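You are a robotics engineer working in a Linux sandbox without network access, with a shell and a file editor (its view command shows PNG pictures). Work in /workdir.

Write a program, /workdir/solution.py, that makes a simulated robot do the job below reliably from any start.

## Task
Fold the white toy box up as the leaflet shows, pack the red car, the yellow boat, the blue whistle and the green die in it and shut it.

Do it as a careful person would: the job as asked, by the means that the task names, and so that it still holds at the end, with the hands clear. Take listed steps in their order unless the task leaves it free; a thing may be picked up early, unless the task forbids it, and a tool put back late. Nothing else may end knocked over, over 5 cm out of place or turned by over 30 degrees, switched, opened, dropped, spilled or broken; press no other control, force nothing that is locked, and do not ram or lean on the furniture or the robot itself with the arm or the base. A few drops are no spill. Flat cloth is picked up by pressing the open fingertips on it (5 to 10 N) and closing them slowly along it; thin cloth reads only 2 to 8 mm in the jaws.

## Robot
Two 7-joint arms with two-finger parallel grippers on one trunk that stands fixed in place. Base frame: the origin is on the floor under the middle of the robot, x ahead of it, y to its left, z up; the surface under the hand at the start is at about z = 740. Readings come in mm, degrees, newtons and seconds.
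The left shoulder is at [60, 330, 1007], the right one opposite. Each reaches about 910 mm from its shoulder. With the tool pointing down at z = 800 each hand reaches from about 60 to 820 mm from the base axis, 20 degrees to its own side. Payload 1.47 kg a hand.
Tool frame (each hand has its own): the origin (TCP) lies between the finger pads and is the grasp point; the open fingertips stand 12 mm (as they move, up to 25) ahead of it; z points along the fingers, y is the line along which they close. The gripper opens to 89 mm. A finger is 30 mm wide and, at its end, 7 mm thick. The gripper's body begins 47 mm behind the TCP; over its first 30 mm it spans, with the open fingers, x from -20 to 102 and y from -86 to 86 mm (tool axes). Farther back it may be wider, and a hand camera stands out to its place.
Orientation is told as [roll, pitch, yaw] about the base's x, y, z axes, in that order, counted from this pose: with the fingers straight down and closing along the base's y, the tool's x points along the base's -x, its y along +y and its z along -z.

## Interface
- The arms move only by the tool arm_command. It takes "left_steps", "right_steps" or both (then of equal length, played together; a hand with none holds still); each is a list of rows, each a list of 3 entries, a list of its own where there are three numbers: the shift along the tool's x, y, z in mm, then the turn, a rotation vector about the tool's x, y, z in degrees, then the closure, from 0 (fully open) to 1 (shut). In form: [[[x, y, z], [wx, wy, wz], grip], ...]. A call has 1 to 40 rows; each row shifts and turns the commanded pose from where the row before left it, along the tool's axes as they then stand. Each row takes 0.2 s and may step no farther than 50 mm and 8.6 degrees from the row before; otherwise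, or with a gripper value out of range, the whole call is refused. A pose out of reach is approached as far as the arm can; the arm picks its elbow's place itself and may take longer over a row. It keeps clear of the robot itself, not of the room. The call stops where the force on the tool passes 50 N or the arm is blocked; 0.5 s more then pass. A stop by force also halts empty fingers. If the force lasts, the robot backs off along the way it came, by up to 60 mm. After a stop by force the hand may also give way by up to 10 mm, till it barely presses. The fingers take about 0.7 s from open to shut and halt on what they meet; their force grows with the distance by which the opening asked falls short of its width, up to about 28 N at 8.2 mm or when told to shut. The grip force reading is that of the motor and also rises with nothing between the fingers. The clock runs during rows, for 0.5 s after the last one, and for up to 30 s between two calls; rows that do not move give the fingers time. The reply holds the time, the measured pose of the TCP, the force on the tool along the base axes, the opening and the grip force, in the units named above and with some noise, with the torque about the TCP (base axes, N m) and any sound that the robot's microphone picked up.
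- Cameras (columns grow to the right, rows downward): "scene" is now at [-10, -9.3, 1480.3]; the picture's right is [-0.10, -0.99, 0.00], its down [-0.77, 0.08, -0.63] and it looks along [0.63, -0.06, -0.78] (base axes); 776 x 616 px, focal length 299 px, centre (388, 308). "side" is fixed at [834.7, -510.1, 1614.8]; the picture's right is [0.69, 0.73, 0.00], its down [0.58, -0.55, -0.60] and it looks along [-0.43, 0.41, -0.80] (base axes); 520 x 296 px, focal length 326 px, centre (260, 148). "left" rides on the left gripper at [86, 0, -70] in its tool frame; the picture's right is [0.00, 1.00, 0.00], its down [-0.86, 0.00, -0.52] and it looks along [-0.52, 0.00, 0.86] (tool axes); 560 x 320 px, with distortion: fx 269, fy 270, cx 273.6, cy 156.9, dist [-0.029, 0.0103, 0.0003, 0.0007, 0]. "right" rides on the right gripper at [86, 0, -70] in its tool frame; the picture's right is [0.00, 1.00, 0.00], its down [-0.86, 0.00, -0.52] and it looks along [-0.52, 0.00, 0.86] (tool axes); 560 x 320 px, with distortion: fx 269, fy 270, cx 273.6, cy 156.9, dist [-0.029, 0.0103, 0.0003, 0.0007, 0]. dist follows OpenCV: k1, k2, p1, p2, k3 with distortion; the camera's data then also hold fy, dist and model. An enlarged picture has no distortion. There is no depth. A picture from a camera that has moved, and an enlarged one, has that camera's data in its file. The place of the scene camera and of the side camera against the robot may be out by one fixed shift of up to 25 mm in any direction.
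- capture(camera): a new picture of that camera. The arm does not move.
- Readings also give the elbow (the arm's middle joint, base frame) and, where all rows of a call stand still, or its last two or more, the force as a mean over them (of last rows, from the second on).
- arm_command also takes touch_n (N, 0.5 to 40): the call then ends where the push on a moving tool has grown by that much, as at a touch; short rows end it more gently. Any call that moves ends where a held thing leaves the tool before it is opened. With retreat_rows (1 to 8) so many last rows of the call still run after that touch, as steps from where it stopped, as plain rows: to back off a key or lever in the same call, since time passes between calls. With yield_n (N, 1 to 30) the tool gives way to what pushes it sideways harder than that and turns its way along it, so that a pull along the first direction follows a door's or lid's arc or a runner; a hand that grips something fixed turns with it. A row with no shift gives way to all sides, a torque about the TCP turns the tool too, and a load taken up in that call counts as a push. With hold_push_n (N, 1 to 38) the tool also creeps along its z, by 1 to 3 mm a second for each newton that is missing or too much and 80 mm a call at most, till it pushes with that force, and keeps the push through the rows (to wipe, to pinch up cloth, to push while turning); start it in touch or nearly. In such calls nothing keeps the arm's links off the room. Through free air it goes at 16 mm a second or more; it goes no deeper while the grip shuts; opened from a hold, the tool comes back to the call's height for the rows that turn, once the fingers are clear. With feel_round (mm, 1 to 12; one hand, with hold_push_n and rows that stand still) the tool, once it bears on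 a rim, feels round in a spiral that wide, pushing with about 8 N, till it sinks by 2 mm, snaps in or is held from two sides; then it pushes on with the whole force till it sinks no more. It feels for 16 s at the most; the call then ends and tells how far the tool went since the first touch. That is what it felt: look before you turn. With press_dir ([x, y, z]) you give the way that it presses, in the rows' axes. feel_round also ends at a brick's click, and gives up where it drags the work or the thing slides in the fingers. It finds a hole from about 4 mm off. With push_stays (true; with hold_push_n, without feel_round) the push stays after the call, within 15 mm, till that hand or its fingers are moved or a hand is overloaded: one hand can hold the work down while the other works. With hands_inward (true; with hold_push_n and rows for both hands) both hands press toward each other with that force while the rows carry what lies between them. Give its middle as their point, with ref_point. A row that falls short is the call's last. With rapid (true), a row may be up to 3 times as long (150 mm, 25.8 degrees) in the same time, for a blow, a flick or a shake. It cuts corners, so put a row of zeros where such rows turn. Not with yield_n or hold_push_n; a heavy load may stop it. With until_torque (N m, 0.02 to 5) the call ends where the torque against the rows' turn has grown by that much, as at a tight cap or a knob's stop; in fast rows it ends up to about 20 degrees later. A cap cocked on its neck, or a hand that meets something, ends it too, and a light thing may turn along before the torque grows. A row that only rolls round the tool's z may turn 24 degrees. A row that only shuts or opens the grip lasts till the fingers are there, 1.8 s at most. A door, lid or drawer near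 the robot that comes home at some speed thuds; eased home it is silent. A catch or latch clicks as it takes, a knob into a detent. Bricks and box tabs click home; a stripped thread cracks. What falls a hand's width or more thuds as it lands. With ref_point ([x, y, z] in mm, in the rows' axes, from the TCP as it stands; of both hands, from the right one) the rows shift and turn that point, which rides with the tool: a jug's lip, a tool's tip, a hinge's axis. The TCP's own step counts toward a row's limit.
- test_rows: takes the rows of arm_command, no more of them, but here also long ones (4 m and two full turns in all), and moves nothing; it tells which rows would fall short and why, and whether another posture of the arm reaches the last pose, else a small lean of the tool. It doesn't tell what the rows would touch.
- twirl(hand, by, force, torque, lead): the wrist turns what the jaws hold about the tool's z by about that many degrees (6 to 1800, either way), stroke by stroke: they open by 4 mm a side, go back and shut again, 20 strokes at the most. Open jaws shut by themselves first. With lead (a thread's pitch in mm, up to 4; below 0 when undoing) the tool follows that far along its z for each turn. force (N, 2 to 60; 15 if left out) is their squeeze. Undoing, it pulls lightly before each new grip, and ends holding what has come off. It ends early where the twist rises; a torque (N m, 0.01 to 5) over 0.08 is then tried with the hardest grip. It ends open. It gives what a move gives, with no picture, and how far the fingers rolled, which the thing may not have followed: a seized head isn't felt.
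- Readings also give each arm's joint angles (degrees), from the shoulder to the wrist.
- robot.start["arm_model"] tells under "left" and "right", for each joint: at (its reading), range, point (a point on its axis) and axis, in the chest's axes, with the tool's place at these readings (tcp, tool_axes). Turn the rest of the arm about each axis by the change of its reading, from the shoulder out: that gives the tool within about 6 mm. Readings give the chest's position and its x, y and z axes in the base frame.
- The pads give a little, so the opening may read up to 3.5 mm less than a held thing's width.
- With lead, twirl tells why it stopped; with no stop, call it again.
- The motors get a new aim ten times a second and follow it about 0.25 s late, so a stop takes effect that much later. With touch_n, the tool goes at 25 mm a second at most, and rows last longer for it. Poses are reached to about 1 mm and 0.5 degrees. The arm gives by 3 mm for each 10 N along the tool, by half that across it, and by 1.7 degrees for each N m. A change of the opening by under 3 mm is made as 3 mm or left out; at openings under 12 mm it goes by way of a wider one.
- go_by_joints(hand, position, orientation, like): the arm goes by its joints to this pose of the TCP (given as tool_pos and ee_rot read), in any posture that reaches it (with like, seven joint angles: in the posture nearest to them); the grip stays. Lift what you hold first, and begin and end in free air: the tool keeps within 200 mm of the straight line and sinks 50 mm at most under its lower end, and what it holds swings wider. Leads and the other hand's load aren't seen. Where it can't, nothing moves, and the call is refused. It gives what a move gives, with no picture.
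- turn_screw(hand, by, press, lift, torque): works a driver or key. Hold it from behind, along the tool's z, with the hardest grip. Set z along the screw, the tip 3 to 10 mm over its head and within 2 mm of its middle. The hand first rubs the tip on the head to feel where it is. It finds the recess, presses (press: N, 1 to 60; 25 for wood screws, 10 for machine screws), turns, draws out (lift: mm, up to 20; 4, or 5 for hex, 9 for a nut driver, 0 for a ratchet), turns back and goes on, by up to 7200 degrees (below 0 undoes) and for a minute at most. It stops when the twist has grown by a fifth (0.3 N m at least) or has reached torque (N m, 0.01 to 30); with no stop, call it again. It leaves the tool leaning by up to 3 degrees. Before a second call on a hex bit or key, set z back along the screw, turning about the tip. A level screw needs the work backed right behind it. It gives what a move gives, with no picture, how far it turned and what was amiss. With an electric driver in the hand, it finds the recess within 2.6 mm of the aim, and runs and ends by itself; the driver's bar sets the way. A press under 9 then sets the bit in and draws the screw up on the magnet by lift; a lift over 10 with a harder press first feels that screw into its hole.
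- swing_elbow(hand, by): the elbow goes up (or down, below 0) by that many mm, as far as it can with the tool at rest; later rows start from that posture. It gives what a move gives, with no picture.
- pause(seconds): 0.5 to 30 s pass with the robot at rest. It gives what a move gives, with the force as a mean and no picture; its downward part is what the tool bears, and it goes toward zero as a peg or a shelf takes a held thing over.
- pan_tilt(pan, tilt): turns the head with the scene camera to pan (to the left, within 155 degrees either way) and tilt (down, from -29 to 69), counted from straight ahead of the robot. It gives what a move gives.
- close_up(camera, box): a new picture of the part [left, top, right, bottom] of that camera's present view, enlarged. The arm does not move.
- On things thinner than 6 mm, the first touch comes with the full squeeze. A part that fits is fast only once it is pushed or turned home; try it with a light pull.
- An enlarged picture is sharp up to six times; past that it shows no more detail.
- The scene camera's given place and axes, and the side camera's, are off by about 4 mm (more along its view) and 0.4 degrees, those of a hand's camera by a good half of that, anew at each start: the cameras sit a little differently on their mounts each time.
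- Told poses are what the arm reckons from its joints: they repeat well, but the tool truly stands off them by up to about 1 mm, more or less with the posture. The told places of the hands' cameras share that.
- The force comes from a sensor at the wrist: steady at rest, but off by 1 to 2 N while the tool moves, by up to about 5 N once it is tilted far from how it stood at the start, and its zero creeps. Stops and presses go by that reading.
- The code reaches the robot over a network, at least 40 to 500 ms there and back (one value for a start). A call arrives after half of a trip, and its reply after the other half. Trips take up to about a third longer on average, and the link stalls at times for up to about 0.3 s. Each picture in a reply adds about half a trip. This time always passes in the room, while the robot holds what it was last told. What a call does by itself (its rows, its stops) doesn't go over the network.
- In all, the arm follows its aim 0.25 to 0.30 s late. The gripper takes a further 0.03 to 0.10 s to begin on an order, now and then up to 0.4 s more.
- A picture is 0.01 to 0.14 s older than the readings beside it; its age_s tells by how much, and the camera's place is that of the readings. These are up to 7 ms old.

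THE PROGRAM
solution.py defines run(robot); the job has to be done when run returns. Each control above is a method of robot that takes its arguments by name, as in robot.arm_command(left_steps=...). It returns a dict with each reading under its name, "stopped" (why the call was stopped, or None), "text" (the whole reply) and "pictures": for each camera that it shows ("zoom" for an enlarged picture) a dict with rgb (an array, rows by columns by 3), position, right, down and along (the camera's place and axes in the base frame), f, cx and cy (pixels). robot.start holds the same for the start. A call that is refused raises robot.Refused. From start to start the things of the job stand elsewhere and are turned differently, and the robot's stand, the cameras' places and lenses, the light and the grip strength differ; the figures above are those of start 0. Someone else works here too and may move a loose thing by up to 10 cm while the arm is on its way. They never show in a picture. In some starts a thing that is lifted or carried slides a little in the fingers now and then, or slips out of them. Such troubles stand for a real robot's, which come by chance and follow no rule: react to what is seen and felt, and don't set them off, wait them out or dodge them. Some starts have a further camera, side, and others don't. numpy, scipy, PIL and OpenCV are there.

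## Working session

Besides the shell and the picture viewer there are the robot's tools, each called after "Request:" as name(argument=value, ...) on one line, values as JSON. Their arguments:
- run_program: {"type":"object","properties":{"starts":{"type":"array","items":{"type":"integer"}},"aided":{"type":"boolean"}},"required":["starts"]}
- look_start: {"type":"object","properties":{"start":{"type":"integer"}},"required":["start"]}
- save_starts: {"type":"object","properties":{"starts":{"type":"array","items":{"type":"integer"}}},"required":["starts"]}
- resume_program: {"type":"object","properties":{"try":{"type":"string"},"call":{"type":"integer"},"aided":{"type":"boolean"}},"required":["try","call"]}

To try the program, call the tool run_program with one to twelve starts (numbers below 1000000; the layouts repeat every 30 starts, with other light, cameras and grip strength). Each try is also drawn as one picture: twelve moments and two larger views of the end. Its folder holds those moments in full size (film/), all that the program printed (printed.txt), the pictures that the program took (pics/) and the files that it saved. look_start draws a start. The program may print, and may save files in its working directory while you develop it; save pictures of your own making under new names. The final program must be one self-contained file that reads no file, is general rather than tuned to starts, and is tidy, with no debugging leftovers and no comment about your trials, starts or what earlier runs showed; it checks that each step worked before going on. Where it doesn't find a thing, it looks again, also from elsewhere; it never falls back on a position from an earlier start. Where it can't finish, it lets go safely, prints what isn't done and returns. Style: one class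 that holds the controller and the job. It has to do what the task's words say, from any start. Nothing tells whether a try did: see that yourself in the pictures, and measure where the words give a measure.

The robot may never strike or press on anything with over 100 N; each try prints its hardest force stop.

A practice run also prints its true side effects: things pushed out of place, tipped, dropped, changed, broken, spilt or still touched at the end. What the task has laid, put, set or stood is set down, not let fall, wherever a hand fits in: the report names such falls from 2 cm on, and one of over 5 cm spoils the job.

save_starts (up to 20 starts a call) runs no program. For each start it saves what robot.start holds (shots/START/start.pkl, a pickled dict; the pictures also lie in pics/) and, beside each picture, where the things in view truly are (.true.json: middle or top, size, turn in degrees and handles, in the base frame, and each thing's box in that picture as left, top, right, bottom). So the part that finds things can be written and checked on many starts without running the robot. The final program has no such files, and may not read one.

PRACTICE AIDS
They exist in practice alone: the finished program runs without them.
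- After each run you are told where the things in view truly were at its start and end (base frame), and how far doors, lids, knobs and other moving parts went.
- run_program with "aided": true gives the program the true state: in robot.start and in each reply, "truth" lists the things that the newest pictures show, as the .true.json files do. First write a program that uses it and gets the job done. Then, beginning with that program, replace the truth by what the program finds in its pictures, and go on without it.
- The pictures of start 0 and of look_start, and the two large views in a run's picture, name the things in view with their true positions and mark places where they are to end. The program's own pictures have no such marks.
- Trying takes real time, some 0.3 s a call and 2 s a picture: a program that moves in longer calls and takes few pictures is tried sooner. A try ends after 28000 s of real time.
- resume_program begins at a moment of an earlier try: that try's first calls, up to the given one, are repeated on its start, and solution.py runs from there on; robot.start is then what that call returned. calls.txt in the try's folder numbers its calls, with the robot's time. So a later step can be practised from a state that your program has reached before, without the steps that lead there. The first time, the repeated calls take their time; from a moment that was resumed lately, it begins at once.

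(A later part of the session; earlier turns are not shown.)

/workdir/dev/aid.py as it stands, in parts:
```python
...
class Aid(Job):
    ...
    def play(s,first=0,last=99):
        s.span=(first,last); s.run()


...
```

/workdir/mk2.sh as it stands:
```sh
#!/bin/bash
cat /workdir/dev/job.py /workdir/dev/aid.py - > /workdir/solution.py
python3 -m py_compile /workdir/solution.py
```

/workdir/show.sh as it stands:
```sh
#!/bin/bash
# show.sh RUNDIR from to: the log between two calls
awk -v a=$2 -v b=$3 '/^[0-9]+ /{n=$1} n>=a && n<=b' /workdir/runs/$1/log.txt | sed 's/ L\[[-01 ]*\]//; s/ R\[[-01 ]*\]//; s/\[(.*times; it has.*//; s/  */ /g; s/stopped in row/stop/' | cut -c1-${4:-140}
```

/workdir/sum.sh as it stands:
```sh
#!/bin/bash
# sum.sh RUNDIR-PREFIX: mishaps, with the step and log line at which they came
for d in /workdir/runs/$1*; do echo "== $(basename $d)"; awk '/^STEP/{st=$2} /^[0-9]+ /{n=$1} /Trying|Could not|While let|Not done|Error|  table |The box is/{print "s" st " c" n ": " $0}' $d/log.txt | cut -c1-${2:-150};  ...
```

```bash
cd /workdir; ./sum.sh 060; ./show.sh 060_start9 40 125 120 | sed "s/\[('hardest.*//" | grep -v TOY; ./mk2.sh <<'EOF'
def body(j): j.play()
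EOF
```

```text
== 060_start1
s0 c31:   table 740.2 edge 408 mount [-10.3 -11.7  -0.2   0.4   0.5   0.1] goal {'x': np.float64(504.5), 'y': np.float64(50.0), 'yaw': np.float64(-90.
s1 c104: The box is folded, packed and shut.
== 060_start3
s0 c31:   table 740.8 edge 412 mount [ -0.6 -18.7   3.1  -0.2   0.    0.1] goal {'x': np.float64(507.5), 'y': np.float64(50.0), 'yaw': np.float64(-90.
s1 c142: The box is folded, packed and shut.
== 060_start9
s0 c31:   table 741.0 edge 359 mount [ 6.3 -6.   1.6 -0.4 -0.2  0.2] goal {'x': np.float64(475.0), 'y': np.float64(-50.0), 'yaw': np.float64(90.0)}
s1 c52: Trying again: the fingers missed the red car
s1 c120: The box is folded, packed and shut.
47 81s go_by_joints l[196.6 245.5 140.2] w0.0 e323 
48 83s l[197.7 245.5 92.5] w52.1 e322 
50 85s l[199.3 250.9 30.7] w52.1 e323 
51 88s l[198.8 250.6 2.4] w52.1 e322 
52 89s l[199.4 250.6 0.1] w0.0 e322 
Trying again: the fingers missed the red car
53 91s l[199.5 250.6 -0.1] w12.0 e322 
54 92s l[198.9 251.2 59.2] w12.0 e322 
55 94s l[198.9 250.1 140. ] w12.0 e322 
56 97s go_by_joints l[-73.4 270. 280.2] w12.0 e337 
 SEE 65 scene 0.99 [499.5 52.2 95.7] err[ 0.5 0.2 -0.3] 
66 110s go_by_joints l[ -0.5 49.3 139.1] w12.0 e288 
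67 113s l[ 0.4 50.9 6. ] w0.0 e255 
68 114s l[ 0. 51.1 1.5] w0.0 e254 L[-1 0 6] 
69 115s l[ 0.1 51.1 1.4] w0.0 e254 L[-1 1 8] 
 SEE 70 scene 1.00 [499.6 52.3 95.7] err[ 0.6 0.3 -0.3] 
71 119s l[-32.1 54.1 1.4] w0.0 e259 L[ 4 1 10] box[475 51 741] 6/0 
72 120s l[-12. 53.1 9.3] w0.0 e263 box[472 51 741] 6/0 
73 122s l[-11.9 53.4 140.4] w0.0 e300 
74 125s go_by_joints l[-46.4 266.6 279.6] w0.0 e334 
 SEE 75 scene 0.99 [472.5 51.7 95.5] err[ 0.5 0.7 -0.5] 
76 130s go_by_joints l[ 50.3 38.9 139.6] w0.0 e305 
77 133s l[49.4 40.2 8.6] w0.0 e299 
78 135s l[48.7 41.2 1.7] w0.0 e301 L[-4 0 26] 
79 136s l[48.7 41.2 1.5] w0.0 e302 L[-4 1 35] 
 SEE 80 scene 0.94 [472.6 51.8 95.5] err[ 0.6 0.8 -0.5] 
81 140s go_by_joints r[-156.8 -20.2 140.5] w0.0 e298 L[-4 1 35] 
82 142s r[-157.4 -21.2 2.7] w0.0 e234 L[-4 1 35] 
83 145s r[-159. -21.4 -1.4] w0.0 e232 L[-4 1 35] 
84 146s r[-159.2 -21.5 -3.2] w0.0 e231 L[-4 0 35] 
85 147s r[-159.3 -21.4 -3.8] w0.0 e228 L[-4 1 35] 
86 150s r[-152.2 -22.2 -5.2] w0.0 e225 L[-2 1 34] R[-10 -3 3] box[473 51 741] 6/0 
87 151s r[-151.8 -22.4 -4.6] w0.0 e226 L[-2 1 34] R[-10 -2 0] box[474 51 741] 6/0 
88 152s r[-150.9 -23.1 -2.3] w0.0 e227 L[-1 0 33] R[-11 -2 0] Ls=3 
89 154s r[-149.4 -22.9 7.1] w0.0 e232 L[-1 0 33] R[-9 -3 0] Ls=13 box[475 51 741] 6/0 
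90 156s r[-146. -22.9 16.1] w0.0 e236 L[ 0 0 33] R[-10 -4 3] Ls=24 box[475 52 741] 6/0 
91 157s r[-138.8 -21.4 26.7] w0.0 e240 L[ 0 0 33] R[-6 -2 3] Ls=40 
92 159s r[-135.6 -21.4 30.6] w0.0 e241 L[ 0 0 33] R[-5 -1 2] Ls=45 
93 162s r[-82.1 -19.3 45.8] w0.0 e232 L[ 0 0 33] R[-2 0 0] Ls=111 
94 164s r[-146.5 -20. 33.8] w0.0 e246 L[ 0 0 33] Ls=56 
95 167s r[-66.7 -19. 23.6] w0.0 e220 L[ 0 0 33] R[-4 -2 7] Lbe=-12 Lfe=-12 Ls=145 
96 176s pause L[ 0 0 33] R[-3 -1 5] Lbe=-24 Lfe=-24 Ls=148 
97 179s r[-153.9 -19.9 19.1] w0.0 e241 L[ 0 0 33] Lbe=-10 Lfe=-10 Ls=87 
98 180s r[-153. -19.3 139.7] w0.0 e295 L[ 0 0 33] 
99 182s go_by_joints r[-108. -357.3 280.4] w0.0 e334 L[-1 2 34] 
100 184s l[49.3 40.8 23. ] w0.0 e300 box[473 52 741] 6/0 
101 186s l[ 49. 41.4 140.4] w0.0 e310 
102 188s go_by_joints l[-46.9 267.8 279.9] w0.0 e333 
 SEE 103 scene 0.99 [473.4 52.3 96. ] err[0.4 0.3 0. ] ns=89 nfe=-10 nbe=-10
 SEE 104 scene 0.98 [473.4 52.2 96. ] err[0.4 0.2 0. ] ns=89 nfe=-10 nbe=-10
 SEE 113 scene 0.99 [473.4 52.2 96. ] err[0.4 0.2 0. ] ns=89 nfe=-10 nbe=-10
114 202s go_by_joints r[-84.5 0.3 139.8] w0.0 e246 
115 205s r[-85.1 0.4 20.8] w35.9 e202 
116 206s r[-85.1 0.5 20.6] w2.1 e202 Ls=94 box[473 51 741] 6/0 
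117 209s r[-94.5 -92.8 20.7] w2.1 e246 box[473 -51 741] 0/0 
118 210s r[-94.3 -92.8 21. ] w35.9 e246 Ls=87 box[474 -51 741] 0/0 
119 212s r[-85. -0.4 140.1] w35.9 e299 
120 216s go_by_joints r[ -74.9 -263.7 279.5] w35.9 e334 
 SEE 121 scene 0.98 [473.7 -50.6 89.5] err[-0.3 0.4 -0.5] ns=89 nfe=-10 nbe=-10
The box is folded, packed and shut.
ANGLES Rs=0.2 Ls=87.4 fw=0.1 top=-0.0 in=0.0 bw=-0.1 lid=0.0 flap=0.0 Lw=0.0 Rw=0.1 Lfe=-10.1 Rfe=0.2 Lbe=-10.0 Rbe=0.2
```

Request:
run_program(starts=[1,3,5,7,8,9,10,11,13,15,17,19], aided=true)

```text
start 1: the program ran to its end; ended at 953 s after 444 calls; force stops 0; side effects: none; picture: runs/061_start1/film.png
truly, at the start (base frame, mm): white toy box middle [557.0, 73.0, 741.0], turned 179.0 degrees; red car middle [514.0, 417.0, 749.0], turned -73.0 degrees; white toy box inside top [557.0, 72.0, 742.0], turned 179.0 degrees; yellow boat middle [820.0, -345.0, 750.0], turned -41.0 degrees; blue whistle middle [647.0, -408.0, 748.0], turned -94.0 degrees; green die middle [678.0, 366.0, 750.0], turned 95.0 degrees; white toy box inner wall middle [561.0, 227.0, 741.0], turned to -0.0 degrees (shut 90.0, open 0.0); white toy box right front ear middle [448.0, 174.0, 741.0], turned to -0.0 degrees (shut 90.0, open 0.0); white toy box wall top middle [560.0, 199.0, 741.0], turned to -0.0 degrees (shut 90.0, open 0.0); white toy box front wall middle [559.0, 171.0, 741.0], turned to -0.0 degrees (shut 90.0, open 0.0); white toy box right lid wing middle [450.0, -121.0, 741.0], turned to 0.0 degrees (shut 90.0, open 0.0); white toy box lid flap middle [550.0, -210.0, 741.0], turned to 0.0 degrees (shut 90.0, open 0.0); white toy box right side middle [445.0, 75.0, 741.0], turned to -0.0 degrees (shut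 90.0, open 0.0); white toy box left front ear middle [671.0, 169.0, 741.0], turned to -0.0 degrees (shut 90.0, open 0.0); white toy box lid middle [552.0, -120.0, 741.0], turned to 0.0 degrees (shut 90.0, open 0.0); white toy box right back ear middle [443.0, -22.0, 741.0], turned to 0.0 degrees (shut 90.0, open 0.0)
truly, at the end (base frame, mm): white toy box middle [515.0, 53.0, 741.0], turned -180.0 degrees; red car middle [544.0, 81.0, 751.0], turned -89.0 degrees; white toy box inside top [515.0, 51.0, 742.0], turned -180.0 degrees; yellow boat middle [482.0, 76.0, 752.0], turned -89.0 degrees; blue whistle middle [545.0, 18.0, 750.0], turned -99.0 degrees; green die middle [485.0, 13.0, 752.0], turned 180.0 degrees; white toy box wall top middle [515.0, 123.0, 793.0], turned to 90.5 degrees (shut 90.0, open 0.0); white toy box right front ear middle [458.0, 122.0, 767.0], turned to 89.6 degrees (shut 90.0, open 0.0); white toy box lid flap middle [515.0, 116.0, 774.0], turned to 88.7 degrees (shut 90.0, open 0.0); white toy box front wall middle [515.0, 125.0, 767.0], turned to 89.5 degrees (shut 90.0, open 0.0); white toy box inner wall middle [515.0, 120.0, 767.0], turned to 88.7 degrees (shut 90.0, open 0.0); white toy box left front ear middle [572.0, 123.0, 767.0], turned to 89.6 degrees (shut 90.0, open 0.0); white toy box right lid wing middle [432.0, 50.0, 775.0], turned to 88.1 degrees (shut 90.0, open 0.0); white toy box right side middle [429.0, 52.0, 767.0], turned to 90.2 degrees (shut 90.0, open 0.0); white toy box lid middle [515.0, 47.0, 795.0], turned to 91.0 degrees (shut 90.0, open 0.0); white toy box right back ear middle [458.0, -18.0, 767.0], turned to 89.6 degrees (shut 90.0, open 0.0)
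truly, parts that move: white toy box inner wall turns from 90 (shut) to 0 (open) degrees: -0 at the start, -0 to 133.6 on the way, 88.7 at the end; white toy box right front ear turns from 90 (shut) to 0 (open) degrees: -0 at the start, -21.1 to 154.4 on the way, 89.6 at the end; white toy box wall top turns from 90 (shut) to 0 (open) degrees: -0 at the start, -2.7 to 91.4 on the way, 90.5 at the end; white toy box front wall turns from 90 (shut) to 0 (open) degrees: -0 at the start, -0.1 to 90.8 on the way, 89.5 at the end; white toy box right lid wing turns from 90 (shut) to 0 (open) degrees: 0 at the start, -0.3 to 146.5 on the way, 88.1 at the end; white toy box lid flap turns from 90 (shut) to 0 (open) degrees: 0 at the start, 0 to 149.4 on the way, 88.7 at the end; white toy box right side turns from 90 (shut) to 0 (open) degrees: -0 at the start, -0.1 to 146.6 on the way, 90.2 at the end; white toy box left front ear turns from 90 (shut) to 0 (open) degrees: -0 at the start, -21.3 to 151.1 on the way, 89.6 at the end
The box is folded, packed and shut.
ANGLES Rs=90.2 Ls=89.3 fw=89.5 top=90.5 in=88.7 bw=36.0 lid=91.0 flap=88.7 Lw=88.0 Rw=88.1 Lfe=89.6 Rfe=89.6 Lbe=86.3 Rbe=89.6

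start 3: the program ran to its end; ended at 906 s after 638 calls; force stops 0; side effects: none; picture: runs/061_start3/film.png
truly, at the start (base frame, mm): white toy box middle [623.0, 91.0, 741.0], turned 143.0 degrees; red car middle [635.0, 339.0, 749.0], turned 76.0 degrees; white toy box inside top [623.0, 90.0, 742.0], turned 143.0 degrees; yellow boat middle [590.0, -243.0, 750.0], turned -100.0 degrees; blue whistle middle [502.0, -234.0, 748.0], turned 153.0 degrees; green die middle [513.0, 366.0, 750.0], turned -104.0 degrees; white toy box lid flap middle [453.0, -135.0, 741.0], turned to 0.0 degrees (shut 90.0, open 0.0); white toy box lid middle [508.0, -63.0, 741.0], turned to 0.0 degrees (shut 90.0, open 0.0); white toy box right lid wing middle [423.0, -4.0, 741.0], turned to 0.0 degrees (shut 90.0, open 0.0); white toy box left lid wing middle [588.0, -127.0, 741.0], turned to 0.0 degrees (shut 90.0, open 0.0); white toy box back wall middle [564.0, 13.0, 741.0], turned to -0.0 degrees (shut 90.0, open 0.0); white toy box right back ear middle [475.0, 81.0, 741.0], turned to 0.0 degrees (shut 90.0, open 0.0); white toy box left back ear middle [654.0, -54.0, 741.0], turned to 0.0 degrees (shut 90.0, open 0.0); white toy box right side middle [534.0, 159.0, 741.0], turned to -0.0 degrees (shut 90.0, open 0.0); white toy box right front ear middle [593.0, 238.0, 741.0], turned to -0.0 degrees (shut 90.0, open 0.0); white toy box left side middle [713.0, 24.0, 741.0], turned to -0.0 degrees (shut 90.0, open 0.0)
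truly, at the end (base frame, mm): white toy box middle [512.0, 55.0, 741.0], turned -180.0 degrees; red car middle [544.0, 82.0, 751.0], turned 91.0 degrees; white toy box inside top [512.0, 54.0, 742.0], turned -180.0 degrees; yellow boat middle [478.0, 58.0, 752.0], turned -109.0 degrees; blue whistle middle [505.0, -346.0, 748.0], turned 151.0 degrees; green die middle [513.0, 366.0, 750.0], turned -104.0 degrees; white toy box lid flap middle [514.0, -203.0, 784.0], turned to 88.4 degrees (shut 90.0, open 0.0); white toy box right lid wing middle [430.0, -139.0, 776.0], turned to 87.8 degrees (shut 90.0, open 0.0); white toy box wall top middle [511.0, 125.0, 793.0], turned to 89.9 degrees (shut 90.0, open 0.0); white toy box right front ear middle [455.0, 124.0, 767.0], turned to 89.6 degrees (shut 90.0, open 0.0); white toy box front wall middle [511.0, 127.0, 767.0], turned to 89.5 degrees (shut 90.0, open 0.0); white toy box inner wall middle [511.0, 122.0, 767.0], turned to 89.3 degrees (shut 90.0, open 0.0); white toy box lid middle [514.0, -137.0, 755.0], turned to -2.1 degrees (shut 90.0, open 0.0); white toy box left front ear middle [569.0, 125.0, 767.0], turned to 89.6 degrees (shut 90.0, open 0.0); white toy box left lid wing middle [597.0, -138.0, 776.0], turned to 86.8 degrees (shut 90.0, open 0.0); white toy box right side middle [426.0, 54.0, 767.0], turned to 89.8 degrees (shut 90.0, open 0.0)
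truly, parts that move: white toy box lid flap turns from 90 (shut) to 0 (open) degrees: 0 at the start, 0 to 150 on the way, 88.4 at the end; white toy box lid turns from 90 (shut) to 0 (open) degrees: 0 at the start, -2.1 to 0.6 on the way, -2.1 at the end; white toy box right lid wing turns from 90 (shut) to 0 (open) degrees: 0 at the start, -0.2 to 148.5 on the way, 87.8 at the end; white toy box left lid wing turns from 90 (shut) to 0 (open) degrees: 0 at the start, 0 to 147.1 on the way, 86.8 at the end; white toy box back wall turns from 90 (shut) to 0 (open) degrees: -0 at the start, -1.4 to 90.5 on the way, 7.9 at the end; white toy box right back ear turns from 90 (shut) to 0 (open) degrees: 0 at the start, -27 to 148.7 on the way, 86.8 at the end; white toy box left back ear turns from 90 (shut) to 0 (open) degrees: 0 at the start, -19.6 to 152.1 on the way, 86.3 at the end; white toy box right side turns from 90 (shut) to 0 (open) degrees: -0 at the start, -0 to 148.7 on the way, 89.8 at the end
Not done: pack the blue whistle; pack the green die; see that all toys are still in the box; shut the lid
ANGLES Rs=89.8 Ls=89.2 fw=89.5 top=89.9 in=89.3 bw=7.9 lid=-2.1 flap=88.4 Lw=86.8 Rw=87.8 Lfe=89.6 Rfe=89.6 Lbe=86.3 Rbe=86.8

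start 5: the program ran to its end; ended at 831 s after 469 calls; force stops 0; side effects: none; picture: runs/061_start5/film.png
truly, at the start (base frame, mm): white toy box middle [627.0, 62.0, 741.0], turned 172.0 degrees; red car middle [632.0, 335.0, 749.0], turned 4.0 degrees; white toy box inside top [626.0, 61.0, 742.0], turned 172.0 degrees; yellow boat middle [690.0, -357.0, 750.0], turned -102.0 degrees; blue whistle middle [816.0, -241.0, 748.0], turned 102.0 degrees; green die middle [635.0, 275.0, 750.0], turned 13.0 degrees; yellow felt plug middle [522.0, -645.0, 753.0], turned -90.0 degrees; green wiper cup middle [545.0, -718.0, 754.0], turned -90.0 degrees; ball bearing middle [584.0, -660.0, 758.0], turned 0.0 degrees; white axle pin middle [603.0, -590.0, 759.0], turned 0.0 degrees; ball bearing middle [648.0, -660.0, 758.0], turned 0.0 degrees; white toy box right front ear middle [530.0, 176.0, 741.0], turned to -0.0 degrees (shut 90.0, open 0.0); white axle pin middle [651.0, -590.0, 759.0], turned 180.0 degrees; white toy box right side middle [516.0, 78.0, 741.0], turned to -0.0 degrees (shut 90.0, open 0.0); white axle pin middle [699.0, -590.0, 759.0], turned 180.0 degrees; ball bearing middle [712.0, -660.0, 758.0], turned 0.0 degrees
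truly, at the end (base frame, mm): white toy box middle [562.0, 50.0, 741.0], turned -180.0 degrees; red car middle [594.0, 77.0, 751.0], turned 90.0 degrees; white toy box inside top [562.0, 49.0, 742.0], turned -180.0 degrees; yellow boat middle [528.0, 74.0, 752.0], turned -87.0 degrees; blue whistle middle [593.0, 24.0, 750.0], turned 89.0 degrees; green die middle [531.0, 16.0, 752.0], turned 90.0 degrees; white toy box right front ear middle [505.0, 120.0, 767.0], turned to 89.6 degrees (shut 90.0, open 0.0); white toy box wall top middle [562.0, 120.0, 793.0], turned to 88.8 degrees (shut 90.0, open 0.0); white toy box lid flap middle [562.0, 114.0, 775.0], turned to 89.1 degrees (shut 90.0, open 0.0); white toy box front wall middle [562.0, 122.0, 767.0], turned to 89.5 degrees (shut 90.0, open 0.0); white toy box inner wall middle [562.0, 117.0, 767.0], turned to 90.4 degrees (shut 90.0, open 0.0); white toy box right lid wing middle [479.0, 48.0, 775.0], turned to 88.0 degrees (shut 90.0, open 0.0); white toy box right side middle [476.0, 50.0, 767.0], turned to 89.8 degrees (shut 90.0, open 0.0); white toy box lid middle [562.0, 44.0, 795.0], turned to 90.5 degrees (shut 90.0, open 0.0); white toy box left front ear middle [619.0, 120.0, 767.0], turned to 89.6 degrees (shut 90.0, open 0.0); white toy box right back ear middle [504.0, -20.0, 767.0], turned to 89.5 degrees (shut 90.0, open 0.0)
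truly, parts that move: white toy box right front ear turns from 90 (shut) to 0 (open) degrees: -0 at the start, -17.6 to 154.1 on the way, 89.6 at the end; white toy box right side turns from 90 (shut) to 0 (open) degrees: -0 at the start, -0 to 145.5 on the way, 89.8 at the end; white toy box lid flap turns from 90 (shut) to 0 (open) degrees: 0 at the start, 0 to 150.6 on the way, 89.1 at the end; white toy box right lid wing turns from 90 (shut) to 0 (open) degrees: 0 at the start, -0.2 to 144.4 on the way, 88 at the end; white toy box inner wall turns from 90 (shut) to 0 (open) degrees: -0 at the start, -0 to 129.8 on the way, 90.4 at the end; white toy box lid turns from 90 (shut) to 0 (open) degrees: 0 at the start, -0.8 to 92.1 on the way, 90.5 at the end; white toy box wall top turns from 90 (shut) to 0 (open) degrees: -0 at the start, -0.5 to 89.9 on the way, 88.8 at the end; white toy box front wall turns from 90 (shut) to 0 (open) degrees: -0 at the start, -0.1 to 90.7 on the way, 89.5 at the end
The box is folded, packed and shut.
ANGLES Rs=89.8 Ls=89.2 fw=89.5 top=88.8 in=90.4 bw=34.1 lid=90.5 flap=89.1 Lw=88.0 Rw=88.0 Lfe=89.6 Rfe=89.6 Lbe=86.2 Rbe=89.5

start 7: the program ran to its end; ended at 1065 s after 552 calls; force stops 6, the hardest at 66 N; side effects: none; picture: runs/061_start7/film.png
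truly, at the start (base frame, mm): white toy box middle [596.0, 38.0, 741.0], turned -180.0 degrees; red car middle [589.0, 310.0, 749.0], turned 68.0 degrees; white toy box inside top [596.0, 37.0, 742.0], turned -180.0 degrees; yellow boat middle [404.0, -240.0, 750.0], turned -148.0 degrees; blue whistle middle [438.0, -395.0, 748.0], turned 125.0 degrees; green die middle [761.0, 361.0, 750.0], turned -149.0 degrees; white toy box right front ear middle [484.0, 137.0, 741.0], turned to -0.0 degrees (shut 90.0, open 0.0); white toy box right lid wing middle [494.0, -158.0, 741.0], turned to 0.0 degrees (shut 90.0, open 0.0); white toy box right back ear middle [485.0, -59.0, 741.0], turned to 0.0 degrees (shut 90.0, open 0.0); white toy box right side middle [484.0, 38.0, 741.0], turned to -0.0 degrees (shut 90.0, open 0.0); white toy box inner wall middle [596.0, 193.0, 741.0], turned to -0.0 degrees (shut 90.0, open 0.0); white toy box lid middle [597.0, -154.0, 741.0], turned to 0.0 degrees (shut 90.0, open 0.0); white toy box wall top middle [596.0, 165.0, 741.0], turned to -0.0 degrees (shut 90.0, open 0.0); white toy box front wall middle [596.0, 137.0, 741.0], turned to -0.0 degrees (shut 90.0, open 0.0); white toy box lid flap middle [597.0, -245.0, 741.0], turned to 0.0 degrees (shut 90.0, open 0.0); white toy box back wall middle [596.0, -60.0, 741.0], turned to -0.0 degrees (shut 90.0, open 0.0)
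truly, at the end (base frame, mm): white toy box middle [523.0, 54.0, 741.0], turned 174.0 degrees; red car middle [560.0, 83.0, 751.0], turned 85.0 degrees; white toy box inside top [523.0, 52.0, 742.0], turned 174.0 degrees; yellow boat middle [494.0, 86.0, 752.0], turned 85.0 degrees; blue whistle middle [555.0, 31.0, 750.0], turned 67.0 degrees; green die middle [484.0, 43.0, 752.0], turned 171.0 degrees; white toy box lid flap middle [499.0, -193.0, 808.0], turned to 88.9 degrees (shut 90.0, open 0.0); white toy box right lid wing middle [419.0, -124.0, 785.0], turned to 77.9 degrees (shut 90.0, open 0.0); white toy box wall top middle [530.0, 123.0, 793.0], turned to 85.1 degrees (shut 90.0, open 0.0); white toy box right front ear middle [473.0, 129.0, 767.0], turned to 89.6 degrees (shut 90.0, open 0.0); white toy box lid middle [505.0, -135.0, 765.0], turned to 14.5 degrees (shut 90.0, open 0.0); white toy box front wall middle [530.0, 126.0, 767.0], turned to 89.5 degrees (shut 90.0, open 0.0); white toy box inner wall middle [529.0, 121.0, 768.0], turned to 94.1 degrees (shut 90.0, open 0.0); white toy box left lid wing middle [588.0, -140.0, 786.0], turned to 86.6 degrees (shut 90.0, open 0.0); white axle pin middle [503.0, -540.0, 759.0], turned 0.0 degrees; white toy box right side middle [437.0, 62.0, 767.0], turned to 89.1 degrees (shut 90.0, open 0.0)
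truly, parts that move: white toy box right front ear turns from 90 (shut) to 0 (open) degrees: -0 at the start, -23.7 to 152.7 on the way, 89.6 at the end; white toy box right lid wing turns from 90 (shut) to 0 (open) degrees: 0 at the start, 0 to 146.7 on the way, 77.9 at the end; white toy box right back ear turns from 90 (shut) to 0 (open) degrees: 0 at the start, -23.6 to 152.5 on the way, 89.5 at the end; white toy box right side turns from 90 (shut) to 0 (open) degrees: -0 at the start, -0 to 147.5 on the way, 89.1 at the end; white toy box inner wall turns from 90 (shut) to 0 (open) degrees: -0 at the start, -0 to 133.8 on the way, 94.1 at the end; white toy box lid turns from 90 (shut) to 0 (open) degrees: 0 at the start, -0.8 to 41.4 on the way, 14.5 at the end; white toy box wall top turns from 90 (shut) to 0 (open) degrees: -0 at the start, -2.9 to 90.5 on the way, 85.1 at the end; white toy box front wall turns from 90 (shut) to 0 (open) degrees: -0 at the start, -0.1 to 91 on the way, 89.5 at the end
The box is folded, packed and shut.
ANGLES Rs=89.1 Ls=90.0 fw=89.5 top=85.1 in=94.1 bw=3.5 lid=14.5 flap=88.9 Lw=86.6 Rw=77.9 Lfe=89.6 Rfe=89.6 Lbe=88.8 Rbe=89.5

start 8: the program ran to its end; ended at 1420 s after 603 calls; force stops 2, the hardest at 57 N; side effects: none; picture: runs/061_start8/film.png
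truly, at the start (base frame, mm): white toy box middle [591.0, 186.0, 741.0], turned 159.0 degrees; red car middle [703.0, 428.0, 749.0], turned 12.0 degrees; white toy box inside top [591.0, 185.0, 742.0], turned 159.0 degrees; yellow boat middle [696.0, -179.0, 750.0], turned -80.0 degrees; blue whistle middle [530.0, -194.0, 748.0], turned 92.0 degrees; green die middle [439.0, 272.0, 750.0], turned -20.0 degrees; white toy box lid flap middle [491.0, -79.0, 741.0], turned to 0.0 degrees (shut 90.0, open 0.0); white toy box lid middle [523.0, 6.0, 741.0], turned to 0.0 degrees (shut 90.0, open 0.0); white toy box right lid wing middle [425.0, 39.0, 741.0], turned to 0.0 degrees (shut 90.0, open 0.0); white toy box left lid wing middle [617.0, -34.0, 741.0], turned to 0.0 degrees (shut 90.0, open 0.0); white toy box right front ear middle [521.0, 318.0, 741.0], turned to -0.0 degrees (shut 90.0, open 0.0); white toy box right side middle [486.0, 225.0, 741.0], turned to -0.0 degrees (shut 90.0, open 0.0); white toy box back wall middle [556.0, 94.0, 741.0], turned to -0.0 degrees (shut 90.0, open 0.0); white toy box right back ear middle [452.0, 134.0, 741.0], turned to 0.0 degrees (shut 90.0, open 0.0); white toy box left back ear middle [661.0, 55.0, 741.0], turned to 0.0 degrees (shut 90.0, open 0.0); white toy box front wall middle [626.0, 278.0, 741.0], turned to -0.0 degrees (shut 90.0, open 0.0)
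truly, at the end (base frame, mm): white toy box middle [520.0, -97.0, 741.0], turned -159.0 degrees; red car middle [562.0, -68.0, 751.0], turned -37.0 degrees; white toy box inside top [521.0, -98.0, 742.0], turned -159.0 degrees; yellow boat middle [479.0, -85.0, 752.0], turned -67.0 degrees; blue whistle middle [559.0, -107.0, 750.0], turned 108.0 degrees; green die middle [507.0, -138.0, 752.0], turned -67.0 degrees; white toy box right back ear middle [491.0, -183.0, 767.0], turned to 89.5 degrees (shut 90.0, open 0.0); white toy box right lid wing middle [443.0, -128.0, 779.0], turned to 88.1 degrees (shut 90.0, open 0.0); white toy box right side middle [440.0, -128.0, 767.0], turned to 89.9 degrees (shut 90.0, open 0.0); white toy box lid middle [523.0, -102.0, 799.0], turned to 87.7 degrees (shut 90.0, open 0.0); white toy box back wall middle [547.0, -165.0, 767.0], turned to 87.4 degrees (shut 90.0, open 0.0); white axle pin middle [553.0, -489.0, 759.0], turned 0.0 degrees; yellow felt plug middle [472.0, -545.0, 753.0], turned -90.0 degrees; white toy box left back ear middle [600.0, -141.0, 767.0], turned to 89.5 degrees (shut 90.0, open 0.0); white toy box right front ear middle [442.0, -52.0, 767.0], turned to 89.6 degrees (shut 90.0, open 0.0); white axle pin middle [601.0, -489.0, 759.0], turned 180.0 degrees
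truly, parts that move: white toy box lid flap turns from 90 (shut) to 0 (open) degrees: 0 at the start, 0 to 152.6 on the way, 91.1 at the end; white toy box lid turns from 90 (shut) to 0 (open) degrees: 0 at the start, -1.3 to 94.8 on the way, 87.7 at the end; white toy box right lid wing turns from 90 (shut) to 0 (open) degrees: 0 at the start, -0.3 to 148.8 on the way, 88.1 at the end; white toy box left lid wing turns from 90 (shut) to 0 (open) degrees: 0 at the start, 0 to 150.5 on the way, 89 at the end; white toy box right front ear turns from 90 (shut) to 0 (open) degrees: -0 at the start, -22.3 to 152.5 on the way, 89.6 at the end; white toy box right side turns from 90 (shut) to 0 (open) degrees: -0 at the start, -0 to 147 on the way, 89.9 at the end; white toy box back wall turns from 90 (shut) to 0 (open) degrees: -0 at the start, -1.4 to 90.5 on the way, 87.4 at the end; white toy box right back ear turns from 90 (shut) to 0 (open) degrees: 0 at the start, -22.3 to 156 on the way, 89.5 at the end
Not done: shut the lid
ANGLES Rs=89.9 Ls=89.6 fw=89.5 top=92.4 in=86.8 bw=87.4 lid=87.7 flap=91.1 Lw=89.0 Rw=88.1 Lfe=89.6 Rfe=89.6 Lbe=89.5 Rbe=89.5

start 9: the program ran to its end; ended at 1129 s after 494 calls; force stops 0; side effects: none; picture: runs/061_start9/film.png
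truly, at the start (base frame, mm): white toy box middle [499.0, 52.0, 741.0], turned 6.0 degrees; red car middle [674.0, 319.0, 749.0], turned 123.0 degrees; white toy box inside top [499.0, 54.0, 742.0], turned 6.0 degrees; yellow boat middle [725.0, -340.0, 750.0], turned 122.0 degrees; blue whistle middle [470.0, -367.0, 748.0], turned -24.0 degrees; green die middle [690.0, 408.0, 750.0], turned -21.0 degrees; white toy box lid middle [479.0, 244.0, 741.0], turned to 0.0 degrees (shut 90.0, open 0.0); white toy box lid flap middle [470.0, 334.0, 741.0], turned to 0.0 degrees (shut 90.0, open 0.0); white toy box left lid wing middle [377.0, 237.0, 741.0], turned to 0.0 degrees (shut 90.0, open 0.0); white toy box back wall middle [489.0, 150.0, 741.0], turned to -0.0 degrees (shut 90.0, open 0.0); white toy box right lid wing middle [581.0, 258.0, 741.0], turned to 0.0 degrees (shut 90.0, open 0.0); white toy box left back ear middle [378.0, 138.0, 741.0], turned to 0.0 degrees (shut 90.0, open 0.0); white toy box right back ear middle [600.0, 161.0, 741.0], turned to 0.0 degrees (shut 90.0, open 0.0); white toy box inner wall middle [514.0, -101.0, 741.0], turned to -0.0 degrees (shut 90.0, open 0.0); white toy box left front ear middle [397.0, -57.0, 741.0], turned to -0.0 degrees (shut 90.0, open 0.0); white toy box wall top middle [511.0, -73.0, 741.0], turned to -0.0 degrees (shut 90.0, open 0.0)
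truly, at the end (base frame, mm): white toy box middle [480.0, -51.0, 741.0], turned 0.0 degrees; red car middle [513.0, -80.0, 751.0], turned 90.0 degrees; white toy box inside top [480.0, -50.0, 742.0], turned 0.0 degrees; yellow boat middle [449.0, -65.0, 752.0], turned 90.0 degrees; blue whistle middle [508.0, -19.0, 750.0], turned -112.0 degrees; green die middle [449.0, -20.0, 752.0], turned 0.0 degrees; white toy box wall top middle [480.0, -122.0, 793.0], turned to 89.5 degrees (shut 90.0, open 0.0); white toy box left front ear middle [423.0, -121.0, 767.0], turned to 89.6 degrees (shut 90.0, open 0.0); white toy box lid flap middle [480.0, -115.0, 775.0], turned to 88.9 degrees (shut 90.0, open 0.0); white toy box front wall middle [480.0, -124.0, 767.0], turned to 89.5 degrees (shut 90.0, open 0.0); white toy box inner wall middle [480.0, -119.0, 767.0], turned to 89.7 degrees (shut 90.0, open 0.0); white toy box right front ear middle [537.0, -121.0, 767.0], turned to 89.6 degrees (shut 90.0, open 0.0); white toy box lid middle [480.0, -46.0, 795.0], turned to 90.7 degrees (shut 90.0, open 0.0); white toy box left lid wing middle [397.0, -50.0, 775.0], turned to 88.1 degrees (shut 90.0, open 0.0); white toy box left side middle [394.0, -52.0, 767.0], turned to 90.1 degrees (shut 90.0, open 0.0); white toy box left back ear middle [422.0, 18.0, 767.0], turned to 89.5 degrees (shut 90.0, open 0.0)
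truly, parts that move: white toy box lid turns from 90 (shut) to 0 (open) degrees: 0 at the start, -0.6 to 94.3 on the way, 90.7 at the end; white toy box lid flap turns from 90 (shut) to 0 (open) degrees: 0 at the start, 0 to 149.9 on the way, 88.9 at the end; white toy box left lid wing turns from 90 (shut) to 0 (open) degrees: 0 at the start, 0 to 146.8 on the way, 88.1 at the end; white toy box back wall turns from 90 (shut) to 0 (open) degrees: -0 at the start, -1.1 to 90.5 on the way, 36.2 at the end; white toy box right lid wing turns from 90 (shut) to 0 (open) degrees: 0 at the start, 0 to 147.4 on the way, 88 at the end; white toy box left back ear turns from 90 (shut) to 0 (open) degrees: 0 at the start, -19.6 to 152.2 on the way, 89.5 at the end; white toy box right back ear turns from 90 (shut) to 0 (open) degrees: 0 at the start, -19.8 to 151 on the way, 86.3 at the end; white toy box inner wall turns from 90 (shut) to 0 (open) degrees: -0 at the start, -0 to 130.3 on the way, 89.7 at the end
The box is folded, packed and shut.
ANGLES Rs=89.4 Ls=90.1 fw=89.5 top=89.5 in=89.7 bw=36.2 lid=90.7 flap=88.9 Lw=88.1 Rw=88.0 Lfe=89.6 Rfe=89.6 Lbe=89.5 Rbe=86.3

start 10: the program ran to its end; ended at 1062 s after 641 calls; force stops 0; side effects: none; picture: runs/061_start10/film.png
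truly, at the start (base frame, mm): white toy box middle [590.0, 180.0, 741.0], turned 151.0 degrees; red car middle [652.0, 471.0, 749.0], turned -91.0 degrees; white toy box inside top [589.0, 179.0, 742.0], turned 151.0 degrees; yellow boat middle [560.0, -195.0, 750.0], turned -119.0 degrees; blue whistle middle [704.0, -268.0, 748.0], turned 70.0 degrees; green die middle [582.0, 395.0, 750.0], turned 11.0 degrees; white toy box right front ear middle [541.0, 321.0, 741.0], turned to -0.0 degrees (shut 90.0, open 0.0); white toy box lid flap middle [451.0, -67.0, 741.0], turned to 0.0 degrees (shut 90.0, open 0.0); white toy box right side middle [492.0, 235.0, 741.0], turned to -0.0 degrees (shut 90.0, open 0.0); white toy box right lid wing middle [404.0, 59.0, 741.0], turned to 0.0 degrees (shut 90.0, open 0.0); white toy box lid middle [495.0, 12.0, 741.0], turned to 0.0 degrees (shut 90.0, open 0.0); white toy box front wall middle [638.0, 266.0, 741.0], turned to -0.0 degrees (shut 90.0, open 0.0); white toy box wall top middle [652.0, 290.0, 741.0], turned to -0.0 degrees (shut 90.0, open 0.0); white toy box right back ear middle [445.0, 150.0, 741.0], turned to 0.0 degrees (shut 90.0, open 0.0); white toy box inner wall middle [665.0, 315.0, 741.0], turned to -0.0 degrees (shut 90.0, open 0.0); white toy box left lid wing middle [583.0, -41.0, 741.0], turned to 0.0 degrees (shut 90.0, open 0.0)
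truly, at the end (base frame, mm): white toy box middle [516.0, 38.0, 741.0], turned -179.0 degrees; red car middle [548.0, 64.0, 751.0], turned 91.0 degrees; white toy box inside top [516.0, 37.0, 742.0], turned -179.0 degrees; yellow boat middle [481.0, 57.0, 752.0], turned -87.0 degrees; blue whistle middle [552.0, 11.0, 750.0], turned 71.0 degrees; green die middle [481.0, 0.0, 752.0], turned 0.0 degrees; white toy box lid flap middle [517.0, -72.0, 916.0], turned to 89.8 degrees (shut 90.0, open 0.0); white toy box right lid wing middle [433.0, -64.0, 852.0], turned to 87.1 degrees (shut 90.0, open 0.0); white toy box lid middle [517.0, -82.0, 845.0], turned to 36.0 degrees (shut 90.0, open 0.0); white toy box wall top middle [515.0, 108.0, 793.0], turned to 95.6 degrees (shut 90.0, open 0.0); white toy box right front ear middle [458.0, 108.0, 767.0], turned to 89.6 degrees (shut 90.0, open 0.0); white toy box front wall middle [515.0, 111.0, 767.0], turned to 89.5 degrees (shut 90.0, open 0.0); white toy box inner wall middle [515.0, 106.0, 767.0], turned to 83.6 degrees (shut 90.0, open 0.0); white axle pin middle [553.0, -490.0, 759.0], turned 0.0 degrees; white toy box left lid wing middle [600.0, -62.0, 852.0], turned to 87.4 degrees (shut 90.0, open 0.0); yellow felt plug middle [472.0, -545.0, 753.0], turned -90.0 degrees
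truly, parts that move: white toy box right front ear turns from 90 (shut) to 0 (open) degrees: -0 at the start, -22 to 151.5 on the way, 89.6 at the end; white toy box lid flap turns from 90 (shut) to 0 (open) degrees: 0 at the start, 0 to 151.3 on the way, 89.8 at the end; white toy box right side turns from 90 (shut) to 0 (open) degrees: -0 at the start, -0 to 146.9 on the way, 89.8 at the end; white toy box right lid wing turns from 90 (shut) to 0 (open) degrees: 0 at the start, -0.2 to 147.8 on the way, 87.1 at the end; white toy box lid turns from 90 (shut) to 0 (open) degrees: 0 at the start, -0.8 to 71.1 on the way, 36 at the end; white toy box front wall turns from 90 (shut) to 0 (open) degrees: -0 at the start, -0.1 to 91 on the way, 89.5 at the end; white toy box wall top turns from 90 (shut) to 0 (open) degrees: -0 at the start, -0 to 96.6 on the way, 95.6 at the end; white toy box right back ear turns from 90 (shut) to 0 (open) degrees: 0 at the start, -21.9 to 153.3 on the way, 89.5 at the end
The box is folded, packed and shut.
ANGLES Rs=89.8 Ls=89.8 fw=89.5 top=95.6 in=83.6 bw=44.3 lid=36.0 flap=89.8 Lw=87.4 Rw=87.1 Lfe=89.6 Rfe=89.6 Lbe=89.4 Rbe=89.5

start 11: the program ran to its end; ended at 623 s after 313 calls; force stops 0; side effects: none; picture: runs/061_start11/film.png
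truly, at the start (base frame, mm): white toy box middle [526.0, 55.0, 741.0], turned -150.0 degrees; red car middle [775.0, 404.0, 749.0], turned 167.0 degrees; white toy box inside top [526.0, 54.0, 742.0], turned -150.0 degrees; yellow boat middle [439.0, -159.0, 750.0], turned 104.0 degrees; blue whistle middle [805.0, -176.0, 748.0], turned 62.0 degrees; green die middle [467.0, 384.0, 750.0], turned -172.0 degrees; white toy box right back ear middle [477.0, -85.0, 741.0], turned to 0.0 degrees (shut 90.0, open 0.0); white toy box right lid wing middle [533.0, -166.0, 741.0], turned to 0.0 degrees (shut 90.0, open 0.0); white toy box right side middle [428.0, 0.0, 741.0], turned to -0.0 degrees (shut 90.0, open 0.0); white toy box back wall middle [574.0, -30.0, 741.0], turned to -0.0 degrees (shut 90.0, open 0.0); white toy box lid middle [621.0, -112.0, 741.0], turned to 0.0 degrees (shut 90.0, open 0.0); white toy box right front ear middle [380.0, 86.0, 741.0], turned to -0.0 degrees (shut 90.0, open 0.0); white toy box inner wall middle [449.0, 190.0, 741.0], turned to -0.0 degrees (shut 90.0, open 0.0); white toy box lid flap middle [666.0, -191.0, 741.0], turned to 0.0 degrees (shut 90.0, open 0.0); white toy box wall top middle [463.0, 165.0, 741.0], turned to -0.0 degrees (shut 90.0, open 0.0); white toy box front wall middle [477.0, 141.0, 741.0], turned to -0.0 degrees (shut 90.0, open 0.0)
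truly, at the end (base frame, mm): white toy box middle [513.0, 9.0, 741.0], turned -178.0 degrees; red car middle [775.0, 404.0, 749.0], turned 167.0 degrees; white toy box inside top [513.0, 8.0, 742.0], turned -178.0 degrees; yellow boat middle [712.0, -299.0, 750.0], turned 104.0 degrees; blue whistle middle [632.0, -325.0, 748.0], turned 57.0 degrees; green die middle [467.0, 384.0, 750.0], turned -172.0 degrees; white toy box lid flap middle [523.0, -270.0, 780.0], turned to 0.1 degrees (shut 90.0, open 0.0); white toy box right lid wing middle [417.0, -188.0, 765.0], turned to 0.3 degrees (shut 90.0, open 0.0); white toy box lid middle [519.0, -181.0, 764.0], turned to -1.1 degrees (shut 90.0, open 0.0); white axle pin middle [503.0, -490.0, 759.0], turned 0.0 degrees; white toy box wall top middle [510.0, 80.0, 793.0], turned to 89.8 degrees (shut 90.0, open 0.0); white axle pin middle [551.0, -490.0, 759.0], turned 180.0 degrees; white toy box right front ear middle [453.0, 77.0, 767.0], turned to 89.6 degrees (shut 90.0, open 0.0); yellow felt plug middle [422.0, -545.0, 753.0], turned -90.0 degrees; white toy box front wall middle [510.0, 82.0, 767.0], turned to 89.5 degrees (shut 90.0, open 0.0); white toy box right back ear middle [457.0, -63.0, 767.0], turned to 89.1 degrees (shut 90.0, open 0.0)
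truly, parts that move: white toy box right back ear turns from 90 (shut) to 0 (open) degrees: 0 at the start, -21.5 to 153.1 on the way, 89.1 at the end; white toy box right lid wing turns from 90 (shut) to 0 (open) degrees: 0 at the start, 0 to 0.3 on the way, 0.3 at the end; white toy box right side turns from 90 (shut) to 0 (open) degrees: -0 at the start, -0 to 146.8 on the way, 89.7 at the end; white toy box back wall turns from 90 (shut) to 0 (open) degrees: -0 at the start, -1 to 11.6 on the way, 11.6 at the end; white toy box lid turns from 90 (shut) to 0 (open) degrees: 0 at the start, -1.1 to 0.3 on the way, -1.1 at the end; white toy box right front ear turns from 90 (shut) to 0 (open) degrees: -0 at the start, -21.6 to 154.1 on the way, 89.6 at the end; white toy box inner wall turns from 90 (shut) to 0 (open) degrees: -0 at the start, -0 to 133.8 on the way, 89.4 at the end; white toy box lid flap turns from 90 (shut) to 0 (open) degrees: 0 at the start, 0 to 0.1 on the way, 0.1 at the end
Not done: fold up the back wall and lid; fold the lid's flap; fold the near wing; fold the far wing; stand the box on its floor; pack the red car; pack the yellow boat; pack the blue whistle; pack the green die; see that all toys are still in the box; shut the lid
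ANGLES Rs=89.7 Ls=89.3 fw=89.5 top=89.8 in=89.4 bw=11.6 lid=-1.1 flap=0.1 Lw=0.1 Rw=0.3 Lfe=89.6 Rfe=89.6 Lbe=87.8 Rbe=89.1

start 13: the program ran to its end; ended at 1285 s after 770 calls; force stops 20, the hardest at 50 N; side effects: none; picture: runs/061_start13/film.png
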